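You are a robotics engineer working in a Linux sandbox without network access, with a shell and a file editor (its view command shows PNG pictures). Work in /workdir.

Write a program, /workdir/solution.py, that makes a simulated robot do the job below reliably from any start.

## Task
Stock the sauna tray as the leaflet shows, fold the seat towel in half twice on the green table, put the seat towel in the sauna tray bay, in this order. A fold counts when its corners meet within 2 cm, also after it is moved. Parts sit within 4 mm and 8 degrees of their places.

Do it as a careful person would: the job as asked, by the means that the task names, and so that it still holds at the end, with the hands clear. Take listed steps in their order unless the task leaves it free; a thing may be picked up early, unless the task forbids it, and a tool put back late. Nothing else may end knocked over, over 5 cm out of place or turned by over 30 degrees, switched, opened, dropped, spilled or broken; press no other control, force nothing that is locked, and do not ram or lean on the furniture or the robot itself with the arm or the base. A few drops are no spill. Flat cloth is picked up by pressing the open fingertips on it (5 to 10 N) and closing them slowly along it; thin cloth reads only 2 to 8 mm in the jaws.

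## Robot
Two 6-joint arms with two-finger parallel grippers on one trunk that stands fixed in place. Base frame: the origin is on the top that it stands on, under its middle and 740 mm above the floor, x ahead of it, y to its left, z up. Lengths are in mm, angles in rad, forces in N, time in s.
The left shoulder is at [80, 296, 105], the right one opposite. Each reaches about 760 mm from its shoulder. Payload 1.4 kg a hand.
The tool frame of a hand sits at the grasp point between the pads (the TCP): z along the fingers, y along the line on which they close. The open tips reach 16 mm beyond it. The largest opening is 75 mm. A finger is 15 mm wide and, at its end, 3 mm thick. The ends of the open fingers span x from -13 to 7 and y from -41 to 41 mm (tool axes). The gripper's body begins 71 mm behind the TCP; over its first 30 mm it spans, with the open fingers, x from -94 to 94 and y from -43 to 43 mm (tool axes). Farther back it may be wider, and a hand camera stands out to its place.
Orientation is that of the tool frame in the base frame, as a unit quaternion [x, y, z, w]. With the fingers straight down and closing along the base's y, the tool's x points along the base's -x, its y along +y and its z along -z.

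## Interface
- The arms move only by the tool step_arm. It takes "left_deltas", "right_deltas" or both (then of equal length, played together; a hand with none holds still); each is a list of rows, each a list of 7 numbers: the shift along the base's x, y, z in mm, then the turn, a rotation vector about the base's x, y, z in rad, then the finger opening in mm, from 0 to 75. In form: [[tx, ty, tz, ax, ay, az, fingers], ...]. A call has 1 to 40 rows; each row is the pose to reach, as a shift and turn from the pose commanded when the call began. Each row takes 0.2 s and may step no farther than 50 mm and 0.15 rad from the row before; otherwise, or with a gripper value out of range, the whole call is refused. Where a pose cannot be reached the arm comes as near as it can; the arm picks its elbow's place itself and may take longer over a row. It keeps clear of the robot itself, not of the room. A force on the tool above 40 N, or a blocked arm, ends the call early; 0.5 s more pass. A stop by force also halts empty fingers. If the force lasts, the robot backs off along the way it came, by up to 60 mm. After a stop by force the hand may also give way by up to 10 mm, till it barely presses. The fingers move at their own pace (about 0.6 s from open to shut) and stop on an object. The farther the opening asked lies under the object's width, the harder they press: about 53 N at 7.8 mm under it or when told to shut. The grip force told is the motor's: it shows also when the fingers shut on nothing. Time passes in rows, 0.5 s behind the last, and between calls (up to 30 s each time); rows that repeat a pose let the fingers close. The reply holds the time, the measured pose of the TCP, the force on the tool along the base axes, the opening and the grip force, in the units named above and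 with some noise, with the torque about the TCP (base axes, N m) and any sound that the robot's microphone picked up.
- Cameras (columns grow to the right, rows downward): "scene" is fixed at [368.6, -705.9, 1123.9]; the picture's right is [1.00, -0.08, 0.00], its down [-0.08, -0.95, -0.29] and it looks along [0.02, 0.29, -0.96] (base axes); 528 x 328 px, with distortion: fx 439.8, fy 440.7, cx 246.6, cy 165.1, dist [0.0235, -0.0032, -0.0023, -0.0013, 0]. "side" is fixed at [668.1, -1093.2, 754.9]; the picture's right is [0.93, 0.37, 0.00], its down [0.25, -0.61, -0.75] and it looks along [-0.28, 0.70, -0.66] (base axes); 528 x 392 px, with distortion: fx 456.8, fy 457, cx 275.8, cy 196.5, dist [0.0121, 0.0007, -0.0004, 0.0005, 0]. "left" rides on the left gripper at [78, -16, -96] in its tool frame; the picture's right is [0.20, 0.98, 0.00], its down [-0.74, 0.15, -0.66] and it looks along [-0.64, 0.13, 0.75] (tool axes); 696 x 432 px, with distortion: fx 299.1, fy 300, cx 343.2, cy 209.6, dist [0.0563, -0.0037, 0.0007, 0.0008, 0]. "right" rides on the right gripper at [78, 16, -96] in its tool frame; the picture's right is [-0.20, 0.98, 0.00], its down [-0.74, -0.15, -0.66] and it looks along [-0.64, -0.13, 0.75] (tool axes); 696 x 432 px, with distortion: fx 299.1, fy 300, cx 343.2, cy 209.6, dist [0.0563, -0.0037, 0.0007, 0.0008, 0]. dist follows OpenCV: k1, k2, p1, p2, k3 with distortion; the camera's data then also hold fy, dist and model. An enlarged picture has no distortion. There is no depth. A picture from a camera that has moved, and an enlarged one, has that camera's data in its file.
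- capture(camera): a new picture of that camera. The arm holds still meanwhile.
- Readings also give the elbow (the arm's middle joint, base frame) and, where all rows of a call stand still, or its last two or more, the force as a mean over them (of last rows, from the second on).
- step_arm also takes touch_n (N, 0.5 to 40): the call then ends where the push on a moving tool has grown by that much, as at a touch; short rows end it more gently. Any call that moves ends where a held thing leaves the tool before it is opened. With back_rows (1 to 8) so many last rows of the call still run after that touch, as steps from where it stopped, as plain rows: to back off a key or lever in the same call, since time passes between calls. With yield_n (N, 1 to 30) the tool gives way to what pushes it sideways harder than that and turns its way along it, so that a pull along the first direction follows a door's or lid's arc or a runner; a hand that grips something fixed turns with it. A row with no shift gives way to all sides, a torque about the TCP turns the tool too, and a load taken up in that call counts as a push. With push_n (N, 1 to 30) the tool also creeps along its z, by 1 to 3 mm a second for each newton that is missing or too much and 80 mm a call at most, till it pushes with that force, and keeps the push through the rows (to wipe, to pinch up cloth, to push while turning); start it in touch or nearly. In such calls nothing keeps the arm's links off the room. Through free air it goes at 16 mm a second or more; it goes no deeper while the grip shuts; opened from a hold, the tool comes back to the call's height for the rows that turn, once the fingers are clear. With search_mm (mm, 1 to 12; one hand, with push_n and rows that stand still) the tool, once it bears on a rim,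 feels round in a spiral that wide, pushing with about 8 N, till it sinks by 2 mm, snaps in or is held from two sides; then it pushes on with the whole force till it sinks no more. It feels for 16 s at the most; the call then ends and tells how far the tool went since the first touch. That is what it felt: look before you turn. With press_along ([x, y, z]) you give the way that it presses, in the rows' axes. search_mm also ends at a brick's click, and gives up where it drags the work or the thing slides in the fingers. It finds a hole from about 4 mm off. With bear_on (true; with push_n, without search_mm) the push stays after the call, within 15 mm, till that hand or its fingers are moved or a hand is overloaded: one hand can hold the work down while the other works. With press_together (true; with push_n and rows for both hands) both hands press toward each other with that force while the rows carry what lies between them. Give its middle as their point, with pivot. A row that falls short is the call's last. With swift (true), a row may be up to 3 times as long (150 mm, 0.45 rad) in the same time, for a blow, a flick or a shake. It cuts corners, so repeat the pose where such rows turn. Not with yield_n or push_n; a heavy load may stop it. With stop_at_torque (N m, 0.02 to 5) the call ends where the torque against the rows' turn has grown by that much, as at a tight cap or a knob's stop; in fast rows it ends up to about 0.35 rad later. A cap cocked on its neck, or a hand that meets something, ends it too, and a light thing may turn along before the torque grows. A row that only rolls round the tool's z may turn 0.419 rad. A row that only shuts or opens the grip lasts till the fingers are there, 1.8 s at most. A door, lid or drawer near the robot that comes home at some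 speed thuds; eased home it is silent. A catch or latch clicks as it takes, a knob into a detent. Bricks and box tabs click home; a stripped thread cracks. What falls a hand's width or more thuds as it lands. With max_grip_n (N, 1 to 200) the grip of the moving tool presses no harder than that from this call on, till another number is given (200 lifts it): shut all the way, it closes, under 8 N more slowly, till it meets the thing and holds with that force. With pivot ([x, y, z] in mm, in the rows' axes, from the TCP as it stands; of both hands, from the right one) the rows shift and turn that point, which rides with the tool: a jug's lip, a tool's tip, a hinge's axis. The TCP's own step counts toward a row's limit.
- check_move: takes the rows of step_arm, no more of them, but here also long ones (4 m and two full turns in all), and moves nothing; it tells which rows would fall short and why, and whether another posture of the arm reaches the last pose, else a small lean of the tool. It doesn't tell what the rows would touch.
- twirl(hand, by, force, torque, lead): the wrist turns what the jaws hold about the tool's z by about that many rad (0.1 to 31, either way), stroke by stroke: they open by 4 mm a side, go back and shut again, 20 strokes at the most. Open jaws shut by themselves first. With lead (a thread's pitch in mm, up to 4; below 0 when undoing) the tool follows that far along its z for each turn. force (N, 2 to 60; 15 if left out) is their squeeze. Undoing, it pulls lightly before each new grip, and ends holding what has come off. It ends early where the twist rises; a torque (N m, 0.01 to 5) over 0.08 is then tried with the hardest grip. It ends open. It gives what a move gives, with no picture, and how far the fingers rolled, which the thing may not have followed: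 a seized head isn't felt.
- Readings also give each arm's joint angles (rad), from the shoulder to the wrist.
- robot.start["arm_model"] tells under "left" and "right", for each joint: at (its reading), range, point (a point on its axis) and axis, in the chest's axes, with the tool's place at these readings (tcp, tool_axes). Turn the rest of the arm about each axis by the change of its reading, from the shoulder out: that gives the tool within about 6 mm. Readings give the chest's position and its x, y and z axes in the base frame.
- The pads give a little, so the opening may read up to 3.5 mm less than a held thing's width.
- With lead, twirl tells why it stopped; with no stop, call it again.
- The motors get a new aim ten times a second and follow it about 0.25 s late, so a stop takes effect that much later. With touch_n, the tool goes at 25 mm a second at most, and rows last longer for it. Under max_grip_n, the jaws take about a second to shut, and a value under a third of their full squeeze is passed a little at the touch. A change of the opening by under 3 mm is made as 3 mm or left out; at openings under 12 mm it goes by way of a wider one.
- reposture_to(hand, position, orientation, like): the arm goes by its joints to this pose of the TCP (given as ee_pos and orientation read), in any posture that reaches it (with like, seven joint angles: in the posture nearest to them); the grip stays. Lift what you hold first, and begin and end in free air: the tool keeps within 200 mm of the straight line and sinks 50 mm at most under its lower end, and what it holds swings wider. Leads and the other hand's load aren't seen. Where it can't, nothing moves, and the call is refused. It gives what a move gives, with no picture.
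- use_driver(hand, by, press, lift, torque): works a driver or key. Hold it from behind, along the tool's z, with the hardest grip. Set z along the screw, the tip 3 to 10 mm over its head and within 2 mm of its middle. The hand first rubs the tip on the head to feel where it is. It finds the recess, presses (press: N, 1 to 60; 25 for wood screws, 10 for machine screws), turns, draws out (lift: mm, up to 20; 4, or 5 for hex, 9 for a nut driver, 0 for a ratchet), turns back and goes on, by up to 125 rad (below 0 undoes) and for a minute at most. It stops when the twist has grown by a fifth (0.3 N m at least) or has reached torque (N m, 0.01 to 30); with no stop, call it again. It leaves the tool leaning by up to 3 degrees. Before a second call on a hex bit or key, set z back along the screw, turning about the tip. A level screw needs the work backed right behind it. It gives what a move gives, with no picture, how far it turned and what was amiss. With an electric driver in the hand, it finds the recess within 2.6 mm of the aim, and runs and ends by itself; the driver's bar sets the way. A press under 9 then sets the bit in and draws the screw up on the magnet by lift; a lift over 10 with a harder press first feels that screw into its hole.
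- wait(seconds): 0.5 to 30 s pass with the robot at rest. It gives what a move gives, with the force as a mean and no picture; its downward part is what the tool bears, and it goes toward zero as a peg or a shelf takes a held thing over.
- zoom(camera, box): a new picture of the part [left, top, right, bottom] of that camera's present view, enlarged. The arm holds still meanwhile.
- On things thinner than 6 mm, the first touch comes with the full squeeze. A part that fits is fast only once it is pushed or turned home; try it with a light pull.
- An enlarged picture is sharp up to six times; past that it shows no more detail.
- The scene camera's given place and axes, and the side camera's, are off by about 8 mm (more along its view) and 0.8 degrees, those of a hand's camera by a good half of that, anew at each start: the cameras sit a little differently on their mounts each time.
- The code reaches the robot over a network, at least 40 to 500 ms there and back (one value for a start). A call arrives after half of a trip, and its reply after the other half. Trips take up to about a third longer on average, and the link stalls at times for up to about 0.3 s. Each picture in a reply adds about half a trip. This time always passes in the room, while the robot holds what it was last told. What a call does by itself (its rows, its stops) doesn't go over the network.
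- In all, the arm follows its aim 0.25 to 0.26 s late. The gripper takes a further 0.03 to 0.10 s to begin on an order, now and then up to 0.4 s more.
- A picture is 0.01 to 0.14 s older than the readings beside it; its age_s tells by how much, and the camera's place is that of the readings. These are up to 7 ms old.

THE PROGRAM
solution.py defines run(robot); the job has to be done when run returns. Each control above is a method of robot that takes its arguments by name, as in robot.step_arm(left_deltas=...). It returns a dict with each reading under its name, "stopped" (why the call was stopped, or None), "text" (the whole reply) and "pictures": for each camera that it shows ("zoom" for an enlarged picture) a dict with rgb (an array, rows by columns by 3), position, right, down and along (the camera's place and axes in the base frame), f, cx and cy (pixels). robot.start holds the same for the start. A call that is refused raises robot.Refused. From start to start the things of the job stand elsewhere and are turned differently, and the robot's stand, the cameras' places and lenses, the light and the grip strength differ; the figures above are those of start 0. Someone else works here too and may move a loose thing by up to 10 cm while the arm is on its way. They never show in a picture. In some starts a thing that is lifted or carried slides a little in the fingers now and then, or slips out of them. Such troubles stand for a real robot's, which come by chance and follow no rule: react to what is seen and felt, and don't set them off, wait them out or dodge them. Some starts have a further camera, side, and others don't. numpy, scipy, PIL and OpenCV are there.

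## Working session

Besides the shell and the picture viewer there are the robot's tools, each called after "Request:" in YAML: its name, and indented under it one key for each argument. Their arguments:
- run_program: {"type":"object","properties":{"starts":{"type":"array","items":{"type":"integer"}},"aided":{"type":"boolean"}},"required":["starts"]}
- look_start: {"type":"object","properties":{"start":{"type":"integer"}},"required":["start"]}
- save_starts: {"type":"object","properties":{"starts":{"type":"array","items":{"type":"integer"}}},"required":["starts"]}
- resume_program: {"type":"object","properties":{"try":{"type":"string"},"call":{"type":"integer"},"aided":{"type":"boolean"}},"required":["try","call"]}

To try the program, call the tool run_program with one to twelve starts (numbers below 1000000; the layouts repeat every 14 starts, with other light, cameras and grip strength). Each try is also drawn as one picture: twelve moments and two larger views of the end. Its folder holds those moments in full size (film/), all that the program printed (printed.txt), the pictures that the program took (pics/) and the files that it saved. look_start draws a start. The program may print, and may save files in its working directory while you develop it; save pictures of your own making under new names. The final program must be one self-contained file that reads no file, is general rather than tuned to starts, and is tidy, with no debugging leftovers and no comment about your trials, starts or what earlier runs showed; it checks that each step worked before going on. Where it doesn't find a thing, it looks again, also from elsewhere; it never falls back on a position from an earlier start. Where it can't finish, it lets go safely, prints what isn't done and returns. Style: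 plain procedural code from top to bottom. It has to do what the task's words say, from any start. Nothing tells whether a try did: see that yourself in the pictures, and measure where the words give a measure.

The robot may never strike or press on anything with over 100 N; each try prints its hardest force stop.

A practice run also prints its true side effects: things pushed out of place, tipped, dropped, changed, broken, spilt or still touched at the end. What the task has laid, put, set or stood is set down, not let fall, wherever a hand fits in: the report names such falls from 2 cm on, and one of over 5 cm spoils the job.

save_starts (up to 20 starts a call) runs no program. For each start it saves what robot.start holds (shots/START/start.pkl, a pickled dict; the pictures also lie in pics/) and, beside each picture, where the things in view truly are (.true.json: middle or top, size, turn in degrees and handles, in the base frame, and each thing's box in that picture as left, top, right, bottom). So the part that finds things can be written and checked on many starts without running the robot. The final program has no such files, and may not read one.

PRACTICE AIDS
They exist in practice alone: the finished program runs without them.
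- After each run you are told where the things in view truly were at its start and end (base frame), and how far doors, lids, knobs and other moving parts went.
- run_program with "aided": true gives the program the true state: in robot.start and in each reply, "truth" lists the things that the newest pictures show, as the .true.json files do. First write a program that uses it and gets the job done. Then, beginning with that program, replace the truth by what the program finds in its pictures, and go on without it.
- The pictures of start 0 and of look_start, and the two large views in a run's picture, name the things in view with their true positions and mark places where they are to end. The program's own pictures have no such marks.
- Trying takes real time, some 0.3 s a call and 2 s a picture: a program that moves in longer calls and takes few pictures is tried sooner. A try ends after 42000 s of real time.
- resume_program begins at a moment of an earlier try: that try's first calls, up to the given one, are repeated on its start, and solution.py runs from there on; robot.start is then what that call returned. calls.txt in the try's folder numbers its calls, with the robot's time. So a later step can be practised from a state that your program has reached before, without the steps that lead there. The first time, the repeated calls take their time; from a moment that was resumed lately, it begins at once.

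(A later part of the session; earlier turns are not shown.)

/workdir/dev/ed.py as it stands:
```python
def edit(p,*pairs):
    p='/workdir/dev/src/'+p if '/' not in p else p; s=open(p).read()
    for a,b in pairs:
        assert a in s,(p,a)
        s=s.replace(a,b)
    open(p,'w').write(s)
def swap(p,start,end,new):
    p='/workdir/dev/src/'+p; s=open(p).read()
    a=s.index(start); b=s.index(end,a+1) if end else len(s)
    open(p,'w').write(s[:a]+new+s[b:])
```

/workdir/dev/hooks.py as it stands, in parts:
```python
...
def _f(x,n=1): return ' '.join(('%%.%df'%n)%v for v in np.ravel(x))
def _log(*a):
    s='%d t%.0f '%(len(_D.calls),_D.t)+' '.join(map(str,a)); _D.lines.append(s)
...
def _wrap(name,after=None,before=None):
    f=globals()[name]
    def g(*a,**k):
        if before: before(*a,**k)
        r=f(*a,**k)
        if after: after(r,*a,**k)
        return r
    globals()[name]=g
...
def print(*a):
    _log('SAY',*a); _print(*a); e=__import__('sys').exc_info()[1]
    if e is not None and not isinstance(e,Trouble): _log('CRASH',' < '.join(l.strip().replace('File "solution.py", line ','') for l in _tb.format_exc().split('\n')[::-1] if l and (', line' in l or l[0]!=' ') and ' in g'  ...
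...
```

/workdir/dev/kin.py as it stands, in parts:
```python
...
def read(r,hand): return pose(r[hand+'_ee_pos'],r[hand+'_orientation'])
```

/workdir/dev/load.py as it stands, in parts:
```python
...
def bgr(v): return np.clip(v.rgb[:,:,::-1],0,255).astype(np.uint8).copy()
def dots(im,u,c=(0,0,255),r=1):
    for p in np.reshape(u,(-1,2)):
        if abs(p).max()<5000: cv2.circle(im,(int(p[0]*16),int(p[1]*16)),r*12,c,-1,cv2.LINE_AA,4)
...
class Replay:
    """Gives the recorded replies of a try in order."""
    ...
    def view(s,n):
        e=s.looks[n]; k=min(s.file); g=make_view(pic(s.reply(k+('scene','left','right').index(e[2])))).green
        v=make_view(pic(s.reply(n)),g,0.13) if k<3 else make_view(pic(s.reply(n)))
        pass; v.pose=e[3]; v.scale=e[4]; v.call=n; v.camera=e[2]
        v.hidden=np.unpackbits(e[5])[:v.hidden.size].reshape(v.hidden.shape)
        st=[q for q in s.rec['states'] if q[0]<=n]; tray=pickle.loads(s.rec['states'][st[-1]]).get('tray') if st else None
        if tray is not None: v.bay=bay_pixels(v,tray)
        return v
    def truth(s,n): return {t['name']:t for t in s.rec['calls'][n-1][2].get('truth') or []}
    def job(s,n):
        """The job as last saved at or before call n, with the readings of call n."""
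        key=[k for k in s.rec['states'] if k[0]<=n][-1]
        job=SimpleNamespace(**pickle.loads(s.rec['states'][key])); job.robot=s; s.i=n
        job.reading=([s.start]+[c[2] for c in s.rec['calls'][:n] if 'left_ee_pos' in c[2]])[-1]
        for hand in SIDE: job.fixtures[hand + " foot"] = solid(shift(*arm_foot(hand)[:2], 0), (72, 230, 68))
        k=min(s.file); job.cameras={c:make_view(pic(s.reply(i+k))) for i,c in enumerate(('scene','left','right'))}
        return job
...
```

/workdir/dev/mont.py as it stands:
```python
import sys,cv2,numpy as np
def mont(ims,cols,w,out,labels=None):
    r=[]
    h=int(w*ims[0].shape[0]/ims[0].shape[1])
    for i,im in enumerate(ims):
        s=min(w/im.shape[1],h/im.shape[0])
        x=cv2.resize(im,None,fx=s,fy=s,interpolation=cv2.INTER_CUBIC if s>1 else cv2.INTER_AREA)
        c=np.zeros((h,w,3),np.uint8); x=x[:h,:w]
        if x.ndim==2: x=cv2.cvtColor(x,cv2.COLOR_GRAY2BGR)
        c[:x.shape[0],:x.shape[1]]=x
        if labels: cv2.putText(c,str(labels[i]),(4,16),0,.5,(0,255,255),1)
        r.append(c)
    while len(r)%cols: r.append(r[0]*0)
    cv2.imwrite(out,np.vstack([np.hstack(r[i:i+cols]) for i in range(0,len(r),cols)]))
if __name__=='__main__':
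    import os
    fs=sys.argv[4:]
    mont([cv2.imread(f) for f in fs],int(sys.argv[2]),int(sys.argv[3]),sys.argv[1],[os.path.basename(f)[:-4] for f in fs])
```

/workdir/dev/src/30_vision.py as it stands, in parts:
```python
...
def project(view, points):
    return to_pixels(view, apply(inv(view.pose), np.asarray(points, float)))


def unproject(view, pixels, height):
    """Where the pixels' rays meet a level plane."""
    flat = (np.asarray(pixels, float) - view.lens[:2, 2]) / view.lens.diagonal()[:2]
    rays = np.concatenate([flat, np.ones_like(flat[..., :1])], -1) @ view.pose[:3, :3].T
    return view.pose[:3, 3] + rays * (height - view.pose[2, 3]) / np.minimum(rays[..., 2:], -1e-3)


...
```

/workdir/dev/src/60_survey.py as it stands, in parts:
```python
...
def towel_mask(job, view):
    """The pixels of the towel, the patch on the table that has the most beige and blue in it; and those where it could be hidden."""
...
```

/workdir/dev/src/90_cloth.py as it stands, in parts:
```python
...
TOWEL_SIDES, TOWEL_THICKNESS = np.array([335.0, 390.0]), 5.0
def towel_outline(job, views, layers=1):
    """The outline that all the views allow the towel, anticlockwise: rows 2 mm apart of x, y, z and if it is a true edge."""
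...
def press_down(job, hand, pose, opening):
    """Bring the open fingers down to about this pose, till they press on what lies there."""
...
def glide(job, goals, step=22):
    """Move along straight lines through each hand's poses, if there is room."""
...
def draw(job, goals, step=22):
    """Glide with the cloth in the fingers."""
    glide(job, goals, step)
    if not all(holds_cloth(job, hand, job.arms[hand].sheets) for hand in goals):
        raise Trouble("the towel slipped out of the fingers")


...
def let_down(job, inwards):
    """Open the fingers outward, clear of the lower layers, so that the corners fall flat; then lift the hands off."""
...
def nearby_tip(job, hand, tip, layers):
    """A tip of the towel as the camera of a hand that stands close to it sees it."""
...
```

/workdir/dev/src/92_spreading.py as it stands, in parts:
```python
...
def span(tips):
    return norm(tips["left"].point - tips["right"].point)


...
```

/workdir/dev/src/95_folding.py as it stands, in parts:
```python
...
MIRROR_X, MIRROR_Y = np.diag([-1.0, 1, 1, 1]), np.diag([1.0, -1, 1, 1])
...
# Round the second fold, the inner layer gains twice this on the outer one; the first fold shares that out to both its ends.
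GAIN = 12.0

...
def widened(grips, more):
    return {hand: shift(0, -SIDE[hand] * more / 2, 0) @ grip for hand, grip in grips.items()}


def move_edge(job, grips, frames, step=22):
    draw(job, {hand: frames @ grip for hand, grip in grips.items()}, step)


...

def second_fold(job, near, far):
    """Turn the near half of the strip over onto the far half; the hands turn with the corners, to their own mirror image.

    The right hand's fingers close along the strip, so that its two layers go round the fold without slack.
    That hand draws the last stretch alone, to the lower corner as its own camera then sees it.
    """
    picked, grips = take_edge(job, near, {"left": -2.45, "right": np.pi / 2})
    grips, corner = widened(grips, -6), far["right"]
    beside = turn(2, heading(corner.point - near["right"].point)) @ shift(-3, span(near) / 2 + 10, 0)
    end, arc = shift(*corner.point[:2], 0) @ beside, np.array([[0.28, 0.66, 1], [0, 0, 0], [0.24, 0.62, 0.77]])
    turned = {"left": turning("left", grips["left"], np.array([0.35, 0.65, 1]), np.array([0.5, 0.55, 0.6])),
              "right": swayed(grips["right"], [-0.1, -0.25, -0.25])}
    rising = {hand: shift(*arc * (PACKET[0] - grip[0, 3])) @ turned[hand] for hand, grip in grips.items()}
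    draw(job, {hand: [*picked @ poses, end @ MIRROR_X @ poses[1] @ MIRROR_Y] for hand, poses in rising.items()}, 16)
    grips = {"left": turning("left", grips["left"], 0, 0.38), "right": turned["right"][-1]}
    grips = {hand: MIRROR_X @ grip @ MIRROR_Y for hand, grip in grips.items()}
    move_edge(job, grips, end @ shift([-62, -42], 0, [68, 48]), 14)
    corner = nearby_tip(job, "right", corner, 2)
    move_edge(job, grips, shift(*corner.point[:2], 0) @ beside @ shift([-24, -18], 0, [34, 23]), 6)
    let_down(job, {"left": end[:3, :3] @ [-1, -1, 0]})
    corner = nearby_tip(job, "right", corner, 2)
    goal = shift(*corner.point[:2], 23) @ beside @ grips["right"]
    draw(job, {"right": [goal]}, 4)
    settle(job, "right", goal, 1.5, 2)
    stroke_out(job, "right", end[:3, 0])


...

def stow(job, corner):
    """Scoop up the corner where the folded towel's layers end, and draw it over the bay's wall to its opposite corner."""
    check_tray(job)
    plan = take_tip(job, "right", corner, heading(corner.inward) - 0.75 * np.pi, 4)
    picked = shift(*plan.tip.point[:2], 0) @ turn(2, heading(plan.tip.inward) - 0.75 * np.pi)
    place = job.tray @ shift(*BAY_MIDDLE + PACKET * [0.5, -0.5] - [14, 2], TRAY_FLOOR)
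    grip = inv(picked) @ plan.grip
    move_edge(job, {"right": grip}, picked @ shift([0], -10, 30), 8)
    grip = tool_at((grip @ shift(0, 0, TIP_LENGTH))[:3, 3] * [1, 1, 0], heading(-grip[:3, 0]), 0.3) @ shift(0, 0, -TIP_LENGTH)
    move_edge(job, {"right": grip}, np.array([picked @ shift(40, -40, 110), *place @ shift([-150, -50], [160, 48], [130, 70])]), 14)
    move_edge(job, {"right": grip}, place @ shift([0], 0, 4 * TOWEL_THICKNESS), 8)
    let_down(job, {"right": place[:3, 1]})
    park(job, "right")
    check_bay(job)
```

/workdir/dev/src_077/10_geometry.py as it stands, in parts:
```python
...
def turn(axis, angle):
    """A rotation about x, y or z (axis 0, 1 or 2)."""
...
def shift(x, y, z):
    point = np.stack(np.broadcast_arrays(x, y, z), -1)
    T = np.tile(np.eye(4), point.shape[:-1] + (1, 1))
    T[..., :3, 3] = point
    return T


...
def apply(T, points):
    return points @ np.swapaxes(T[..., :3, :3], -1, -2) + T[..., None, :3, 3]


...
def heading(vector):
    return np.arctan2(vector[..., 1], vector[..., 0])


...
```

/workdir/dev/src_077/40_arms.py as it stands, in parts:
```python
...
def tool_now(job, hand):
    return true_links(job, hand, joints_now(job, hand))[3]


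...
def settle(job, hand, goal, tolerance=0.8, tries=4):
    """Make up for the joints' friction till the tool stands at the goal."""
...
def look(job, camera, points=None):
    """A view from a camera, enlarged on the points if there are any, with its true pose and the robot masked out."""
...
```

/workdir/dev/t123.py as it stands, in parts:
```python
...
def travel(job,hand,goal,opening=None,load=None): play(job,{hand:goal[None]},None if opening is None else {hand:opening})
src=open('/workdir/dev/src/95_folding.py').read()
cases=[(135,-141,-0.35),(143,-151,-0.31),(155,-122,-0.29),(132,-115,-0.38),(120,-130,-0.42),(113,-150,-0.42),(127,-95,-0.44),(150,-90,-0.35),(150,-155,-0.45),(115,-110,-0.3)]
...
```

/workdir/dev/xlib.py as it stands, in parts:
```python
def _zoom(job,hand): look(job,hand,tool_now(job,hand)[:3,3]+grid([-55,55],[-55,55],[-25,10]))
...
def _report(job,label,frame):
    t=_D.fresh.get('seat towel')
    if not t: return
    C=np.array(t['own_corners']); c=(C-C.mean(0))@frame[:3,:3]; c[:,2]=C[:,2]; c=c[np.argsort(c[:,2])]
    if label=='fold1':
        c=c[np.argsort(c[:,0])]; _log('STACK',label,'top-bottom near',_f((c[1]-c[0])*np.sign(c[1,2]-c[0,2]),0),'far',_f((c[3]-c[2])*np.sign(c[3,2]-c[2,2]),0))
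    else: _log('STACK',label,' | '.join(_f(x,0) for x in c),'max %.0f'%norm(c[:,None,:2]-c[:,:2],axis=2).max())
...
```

View /workdir/tmp/m.png

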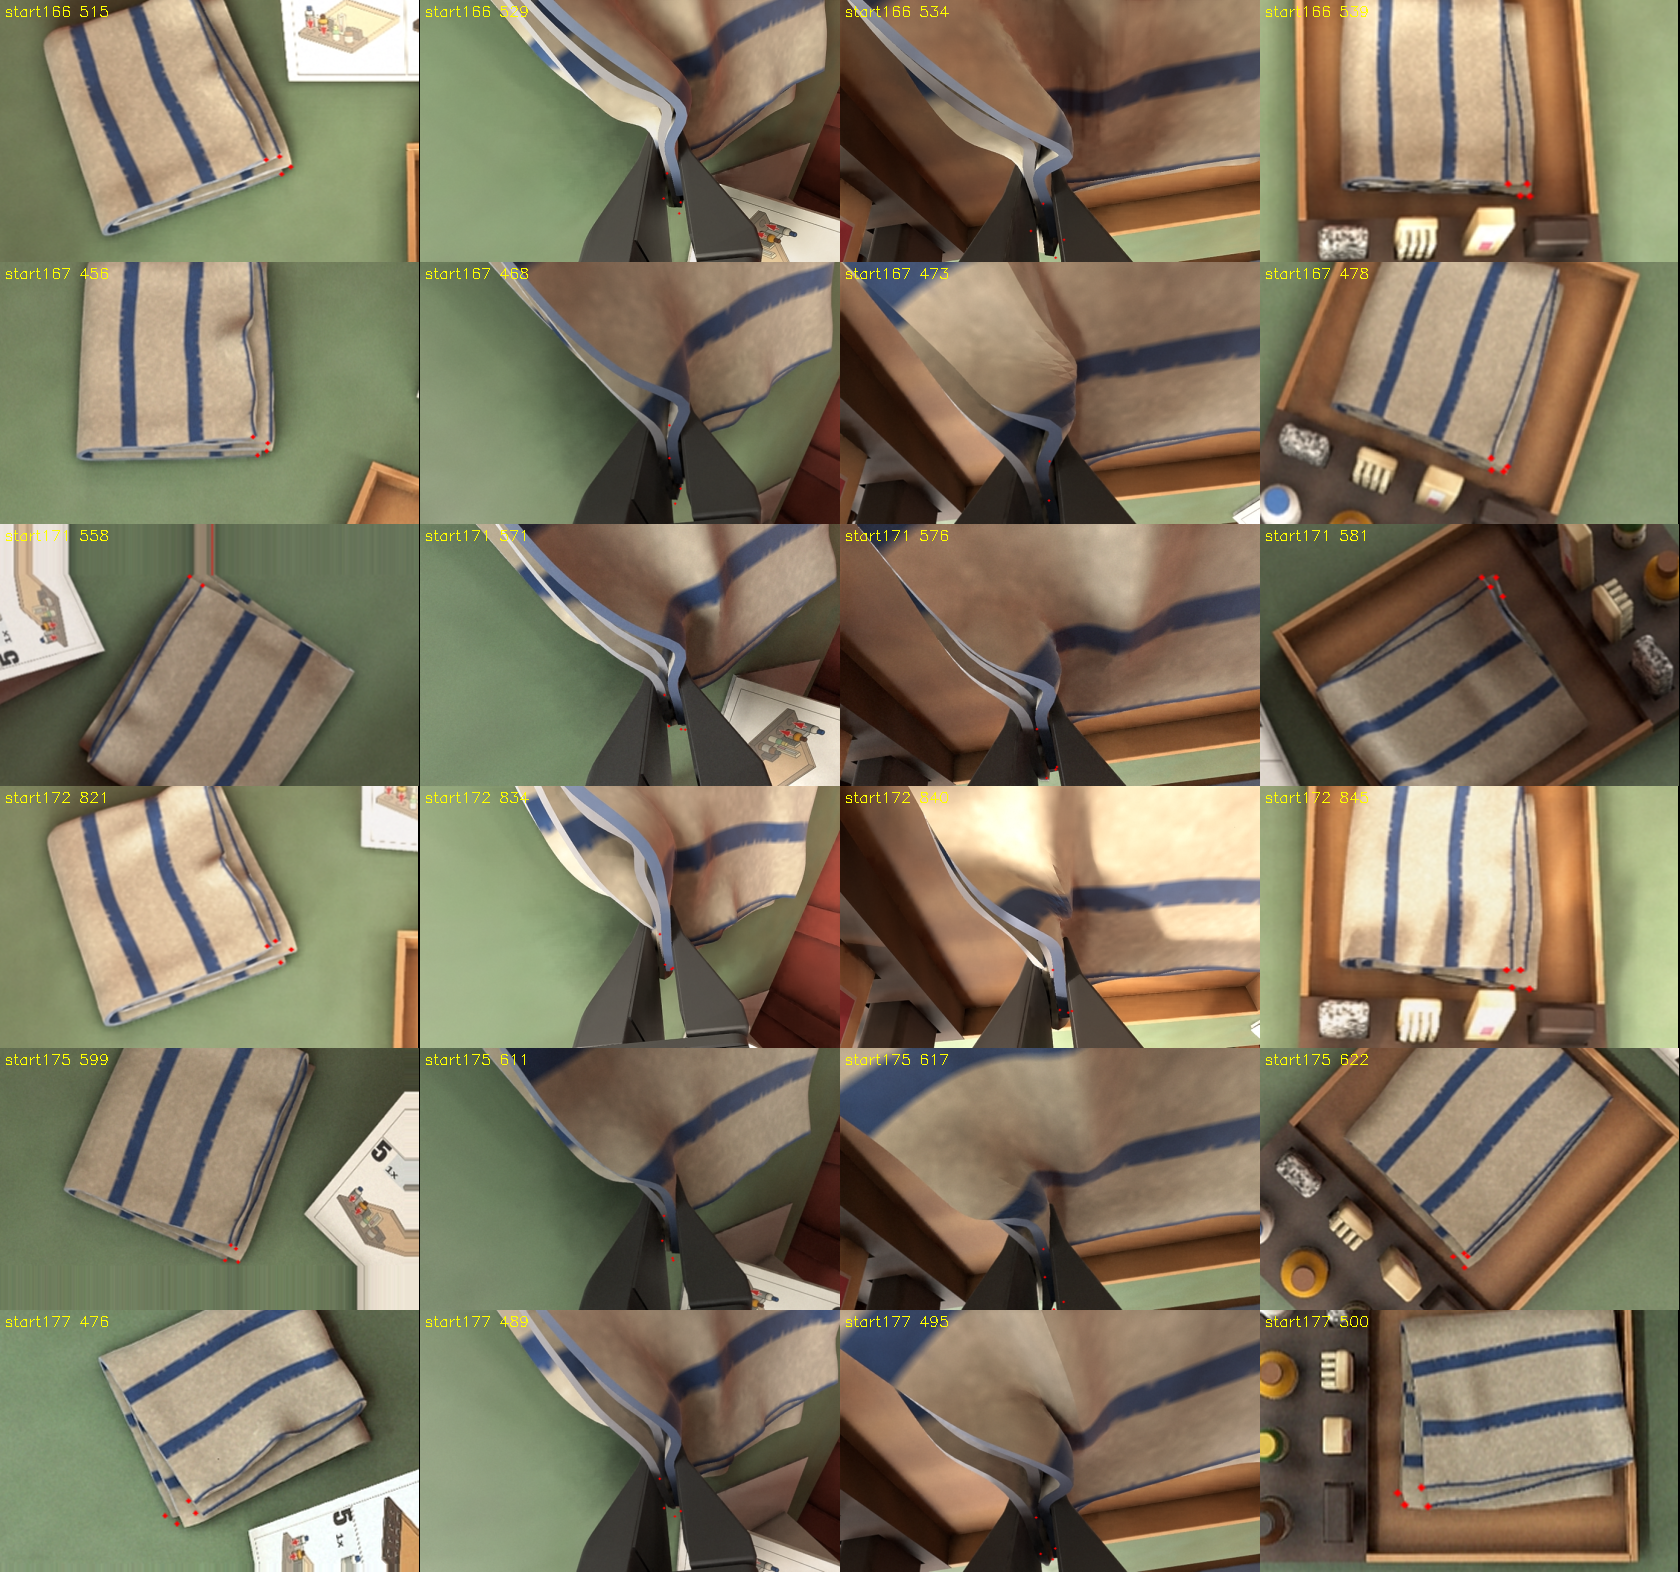

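```bash
cd /workdir && cat > dev/t134.py <<'EOF'
# t134.py RUN...: the looks at the far corner in fold 2 with the mask and the seen corner
exec(open('/workdir/dev/load.py').read())
ims=[];labs=[]
for name in sys.argv[2:]:
    R=Replay(name); log=open(R.folder+'/log.txt').read().split('\n'); at=lambda k:[int(l.split()[0]) for l in log if k in l]
    n1=at('STOW')[-1]; c=at('CLOSER'); a=[n for n in c if n<n1]; b=[n for n in c if n>n1]
    for n in (*a[-int(sys.argv[1]):],b[0]):
        v=R.view(n); job=R.job(n); im=np.uint8(np.clip(bgr(v)*1.5,0,255)); C=np.array(R.truth(n)['seat towel']['own_corners']); P=project(v,C); dots(im,P,r=2)
        m,bl=towel_mask(job,v); cv2.drawContours(im,cv2.findContours(m,cv2.RETR_LIST,cv2.CHAIN_APPROX_NONE)[0],-1,(0,255,255),1)
        for e in R.rec['events']:
            if e[0]=='corner' and e[1]==n: dots(im,project(v,e[2].point[None]),(255,0,255),3)
        ims.append(im[:330,100:640]); labs.append(name[4:]+' %d'%n)
mont(ims,int(sys.argv[1])+1,540,'/workdir/tmp/m.png',labs)
EOF
python dev/t134.py 2 082_start166 082_start167 082_start171 082_start172 082_start175 082_start177
```

```text
(no output)
```

View /workdir/tmp/m.png

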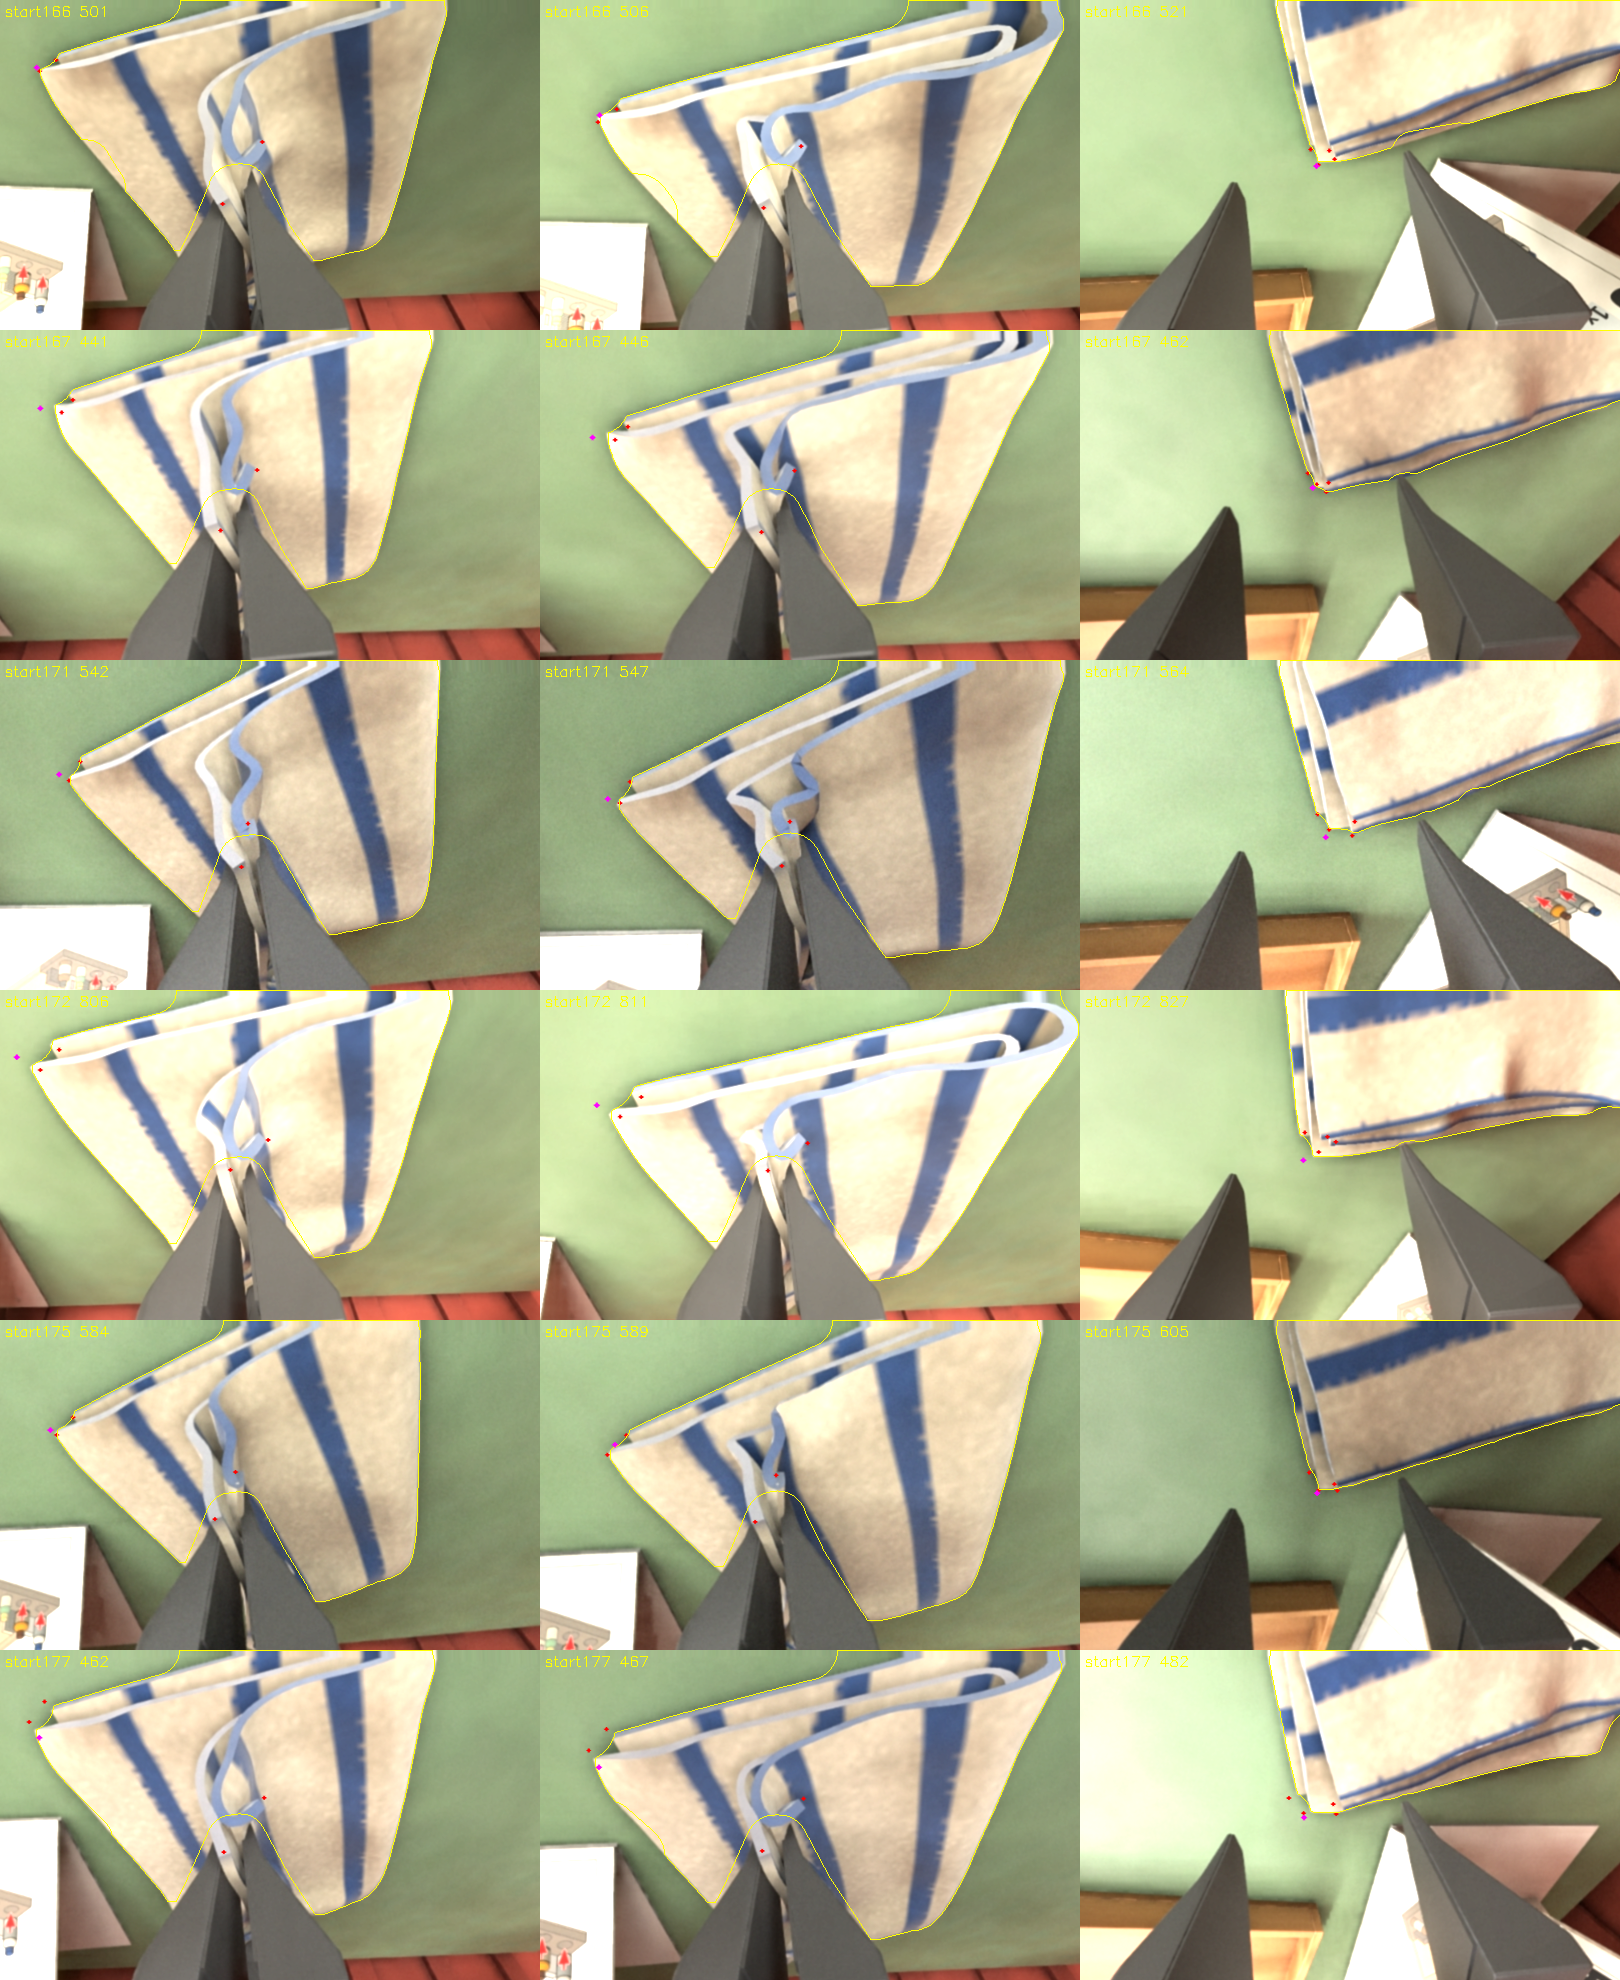

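```bash
cd /workdir && cat > dev/t135.py <<'EOF'
# apex of the far corner vs truth, and what the bias should be
exec(open('/workdir/dev/load.py').read())
for name in sys.argv[1:]:
    R=Replay(name); log=open(R.folder+'/log.txt').read().split('\n'); at=lambda k:[int(l.split()[0]) for l in log if k in l]
    n0=at('SECOND_FOLD')[-1]; n1=at('STOW')[-1]; a=[n for n in at('CLOSER') if n<n1]; job=R.job(n0)
    C=np.array(R.truth(n0)['seat towel']['own_corners']); b=apply(inv(job.bench),C); o=np.argsort(b[:,0]); near=o[:2][np.argsort(b[o[:2],2])]; far=o[2:]
    L1=[i for i in far if (i-near[0])%2][0]; L2=[i for i in far if i!=L1][0]; order=[L1,L2,near[1],near[0]]; F=shift(*C[L1,:2],0)@turn(2,heading(C[L1]-C[near[0]]))
    tr=lambda n:apply(inv(F),np.array(R.truth(n)['seat towel']['own_corners'])[order]); out=[]
    for n in a[-2:]:
        v=R.view(n); job=R.job(n); edge=towel_outline(job,[v],2); e=apply(inv(F),edge[edge[:,3]>0.5,:3]); e=e[norm(e,axis=1)<50]; p=e[(e@[1,-0.5,0]).argmax()]; out.append((p-tr(n)[1])[:2].round(1))
    k=a[-1]+1
    while R.rec['calls'][k][2].get('right_finger_gap',99)<12: k+=1
    job=R.job(k); tip=(inv(F)@tool_now(job,'right')@shift(0,0,16))[:3,3]; end=tr(n1)
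    g=at('TOOK right'); g=[n for n in g if n<n1][-1]; seen=[apply(inv(F),e[2].point[None])[0] for e in R.rec['events'] if e[0]=='corner' and e[1]==a[-3]][0]
    job=R.job(g); tip0=(inv(F)@tool_now(job,'right')@shift(0,0,16))[:3,3]
    print(name[9:],'apex-L2',*out,'grip',(tip0-seen)[:2].round(1),'tip-apex',(tip-p).round(1),'L3-tip',(end[2]-tip+np.r_[out[1],0])[:2].round(1),'L4-tip',(end[3]-tip+np.r_[out[1],0])[:2].round(1),'drag',(end[1]-tr(a[-1])[1])[:2].round(1))
EOF
python dev/t135.py 082_start166 082_start167 082_start171 082_start172 082_start175 082_start177
```

```text
166 apex-L2 [-2.4  1.9] [-4.6 -0.6] grip [45.2 28.3] tip-apex [-51.6  34.1  19. ] L3-tip [ 46.7 -25.4] L4-tip [ 33.9 -28.7] drag [ 1.3 -0.5]
167 apex-L2 [0.5 1.1] [-0.4 -0.9] grip [44.7 28.5] tip-apex [-43.8  34.2  19.3] L3-tip [ 47.6 -30.5] L4-tip [ 35.2 -29. ] drag [ 2.2 -0.2]
171 apex-L2 [-1.5  1.8] [-0.3  1.6] grip [46.1 30.4] tip-apex [-46.9  35.6  18.8] L3-tip [ 54.4 -24.9] L4-tip [ 37.8 -24.2] drag [ 2.6 -1.1]
172 apex-L2 [0.  0.2] [-0.  -1.5] grip [42.1 26.9] tip-apex [-46.7  29.7  18.6] L3-tip [ 45.1 -18.4] L4-tip [ 36.2 -25.5] drag [9.6 3. ]
175 apex-L2 [-2.3  1.2] [-3.1  1.2] grip [44.4 30.9] tip-apex [-54.7  38.3  19.4] L3-tip [ 48.8 -28.9] L4-tip [ 43.8 -29.8] drag [0. 0.]
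177 apex-L2 [-2.9  5.2] [ 7.3 22.6] grip [45.3 27.1] tip-apex [-59.2  19.5  18.6] L3-tip [59.5 -1.1] L4-tip [47.6 -3.6] drag [0.9 0.4]
```

```bash
cd /workdir && sed -i 's|edge=towel_outline(job,\[v\],2); e=apply(inv(F),edge\[edge\[:,3\]>0.5,:3\])|e=apply(inv(F),unproject(v,np.argwhere(towel_mask(job,v)[0])[:,::-1],8))|' dev/t135.py && python dev/t135.py 082_start166 082_start167 082_start171 082_start172 082_start175 082_start177 077_start156 077_start159 077_start165 077_start168; grep -n "def unproject" -A8 dev/src/30_vision.py; grep -A16 "^811 " runs/082_start172/log.txt | cut -c1-150 | head -30
```

```text
166 apex-L2 [-0.8  0.7] [-1.9  0.1] grip [45.2 28.3] tip-apex [-54.2  33.4  21. ] L3-tip [ 49.4 -24.7] L4-tip [ 36.6 -28. ] drag [ 1.3 -0.5]
167 apex-L2 [2.5 1.8] [2.4 0.9] grip [44.7 28.5] tip-apex [-46.5  32.4  21.3] L3-tip [ 50.4 -28.7] L4-tip [ 38.  -27.2] drag [ 2.2 -0.2]
171 apex-L2 [1. 2.] [2.7 2.5] grip [46.1 30.4] tip-apex [-49.9  34.7  20.8] L3-tip [ 57.4 -24. ] L4-tip [ 40.8 -23.3] drag [ 2.6 -1.1]
172 apex-L2 [ 2.2 -1. ] [ 2.4 -1.4] grip [42.1 26.9] tip-apex [-49.1  29.6  20.6] L3-tip [ 47.5 -18.3] L4-tip [ 38.6 -25.4] drag [9.6 3. ]
175 apex-L2 [0.5 1.4] [-0.1  2.1] grip [44.4 30.9] tip-apex [-57.7  37.5  21.4] L3-tip [ 51.8 -28. ] L4-tip [ 46.8 -28.9] drag [0. 0.]
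177 apex-L2 [-0.5  5.5] [-0.3  5.2] grip [45.3 27.1] tip-apex [-51.6  36.9  20.6] L3-tip [ 51.9 -18.5] L4-tip [ 40. -21.] drag [0.9 0.4]
156 apex-L2 [-0.4 -6.6] [-0.3 -5.8] grip [43.6 26.5] tip-apex [-42.3  23.   22.8] L3-tip [ 60.1 -28.3] L4-tip [ 47.3 -33.9] drag [3.2 0.1]
159 apex-L2 [ 1.4 -0.9] [ 0.7 -2.2] grip [44.4 33.5] tip-apex [-48.1  32.9  20.7] L3-tip [ 74.3 -26.2] L4-tip [ 65.9 -29.7] drag [1.  0.3]
165 apex-L2 [ 1.9 -0.3] [ 1.3 -2.6] grip [44.8 33.3] tip-apex [21.4 18.7  9.5] L3-tip [ 11.5 -27.7] L4-tip [ -7.1 -23.1] drag [20.7  5.2]
168 apex-L2 [2.8 3.2] [3.4 3.5] grip [46.4 29.8] tip-apex [-49.   26.3  21.5] L3-tip [ 55.1 -37.8] L4-tip [ 42.1 -30.5] drag [ 2.2 -0.1]
55:def unproject(view, pixels, height):
56-    """Where the pixels' rays meet a level plane."""
57-    flat = (np.asarray(pixels, float) - view.lens[:2, 2]) / view.lens.diagonal()[:2]
58-    rays = np.concatenate([flat, np.ones_like(flat[..., :1])], -1) @ view.pose[:3, :3].T
59-    return view.pose[:3, 3] + rays * (height - view.pose[2, 3]) / np.minimum(rays[..., 2:], -1e-3)
60-
61-
62-def sample(image, pixels, outside=0):
63-    if not pixels.size:
811 t1451  outline r811 495 TRUE 400 -189 48 | 454 -221 5 | 440 -221 3 | 387 -177 32 open 0.27
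811 t1451 CLOSER
811 t1451  corner 452 -231 square 90 runs [156 116] true#1 err -1.9 -10.3 5.0
812 t1454   step r 5 d 15.8 -9.2 -0.5 at 419 -173 46 F -2 0 0 gap 6.5 33.0  
813 t1456   step r 1 d 1.8 0.3 0.1 at 421 -172 46 F -2 -1 0 gap 6.5 32.1  
814 t1459   step r 11 d 51.3 -22.1 -6.2 at 471 -195 40 F -1 -1 -1 gap 25.8 0.0  
815 t1461   step r 4 d -0.2 -0.0 50.0 at 471 -195 89 F -1 -1 -2 gap 25.8 0.0  
815 t1461 INSPECT_FOLD
816 t1465   step l 15 d -330.3 222.0 170.1 at 168 199 290 F 0 0 -0 gap 43.7 0.1  
817 t1470   step r 20 d -284.8 -476.6 147.9 at 185 -669 236 F 1 -0 1 gap 25.8 0.1  
818 t1474   step r 14 d -353.0 113.9 95.1 at -166 -558 331 F 1 0 -1 gap 25.8 0.1  
820 t1474  outline s820 368 TRUE 457 -210 15 | 464 -222 5 | 449 -224 3 | 446 -213 25 open 0.28
820 t1474  corner 376 20 square 94 runs [176 216] true#3 err -70.5 233.2 -5.0
820 t1474  corner 295 -165 square 89 runs [220 196] true#3 err -151.2 47.5 -5.0
820 t1474  corner 529 -48 square 101 runs [212 136] true#0 err 72.0 161.8 5.0
820 t1474  corner 468 -224 BLUNT 89 runs [ 12 208] true#1 err 3.6 -1.8 15.0
820 t1474 SIDES 168 182 202 186
820 t1474 STACK fold2 -2 -8 3 | 11 -0 5 | -0 8 15 | -9 1 25 max 20
821 t1474 PEEK  TRUE 457 -210 15 | 464 -222 5 | 449 -224 3 | 446 -213 25 open 0.28
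```

```bash
cd /workdir/dev && python - <<'EOF'
from ed import *
edit('95_folding.py',
('GAIN = 12.0','GAIN = 13.5'),
('''def second_fold(job''','''def lower_corner(job, end):
    """A frame that stands about at the strip's far right corner, shifted to where the right hand's camera sees that."""
    view = look(job, "right")
    points = apply(inv(end), unproject(view, np.argwhere(towel_mask(job, view)[0])[:, ::-1], 1.6 * TOWEL_THICKNESS))[:, :2]
    points = points[norm(points, axis=1) < 40]
    return end @ shift(*points[(points @ [1, -0.5]).argmax()], 0)


def second_fold(job'''),
('''    grips, corner = widened(grips, -6), far["right"]
    beside = turn(2, heading(corner.point - near["right"].point)) @ shift(-3, span(near) / 2 + 10, 0)
    end, arc = shift(*corner.point[:2], 0) @ beside, np.array([[0.28, 0.66, 1], [0, 0, 0], [0.24, 0.62, 0.77]])
''','''    grips, beside = widened(grips, -6), shift(-5, span(near) / 2 - 9, 0)
    end = shift(*far["right"].point[:2], 0) @ turn(2, heading(far["right"].point - near["right"].point))
    arc = np.array([[0.28, 0.66, 1], [0, 0, 0], [0.24, 0.62, 0.77]])
'''),
('end @ MIRROR_X @ poses[1] @ MIRROR_Y]','end @ beside @ MIRROR_X @ poses[1] @ MIRROR_Y]'),
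('''    move_edge(job, grips, end @ shift([-62, -42], 0, [68, 48]), 14)
    corner = nearby_tip(job, "right", corner, 2)
    move_edge(job, grips, shift(*corner.point[:2], 0) @ beside @ shift([-24, -18], 0, [34, 23]), 6)
    let_down(job, {"left": end[:3, :3] @ [-1, -1, 0]})
    corner = nearby_tip(job, "right", corner, 2)
    goal = shift(*corner.point[:2], 23) @ beside @ grips["right"]
    draw(job, {"right": [goal]}, 4)
    settle(job, "right", goal, 1.5, 2)
''','''    move_edge(job, grips, end @ beside @ shift([-62, -42], 0, [68, 48]), 14)
    end = lower_corner(job, end)
    move_edge(job, grips, end @ beside @ shift([-24, -18], 0, [34, 23]), 6)
    let_down(job, {"left": end[:3, :3] @ [-1, -1, 0]})
    for _ in range(3):
        end = lower_corner(job, end)
        move_edge(job, {"right": grips["right"]}, end @ beside @ shift([0], 0, 23), 4)
'''),
('''    let_down(job, {"right": place[:3, 1]})
''','''    let_down(job, {"right": place[:3, 1]})
    pat(job, "right")
'''),
('''def stow(job''','''def pat(job, hand):
    """Press flat the corner that a hand has just let down."""
    above = tool_now(job, hand)
    press_down(job, hand, shift(0, 0, -62) @ above, 14)
    glide(job, {hand: [above]})


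def stow(job'''))
open('xlib.py','a').write('''
def _before_pat(job,hand): _zoom(job,hand); _report(job,'prepat',job.tray)
_wrap('pat',before=_before_pat)
_wrap('lower_corner',lambda r,job,e:_log('LOWER',_f(r[:2,3],0)))
_wrap('feel_pleat',lambda r,job,p,d:_log('PLEAT',p.hand,'%.1f'%r))
''')
EOF
cd ..; grep -n -E "SAY|CRASH|END" runs/082_start170/log.txt | cut -c1-150; tail -n 5 runs/082_start170/log.txt | cut -c1-200; tail -n 5 runs/082_start170/printed.txt; ls runs/082_start170; tail -n 3 runs/082_start170/calls.txt | cut -c1-200
```

```text
Trying again: the tar bottle is no longer where it was.
Trying again: the tar bottle slipped in the fingers.
Trying again: the tar bottle is not to be seen.
Trying again: the tar bottle is no longer where it was.
Trying again: the tar bottle is not to be seen.
calls.txt
film
film.png
pics
printed.txt
solution.py
671 830.9 s zoom
672 831.2 s zoom
673 831.4 s zoomgrep: runs/082_start170/log.txt: No such file or directory
tail: cannot open 'runs/082_start170/log.txt' for reading: No such file or directory
```

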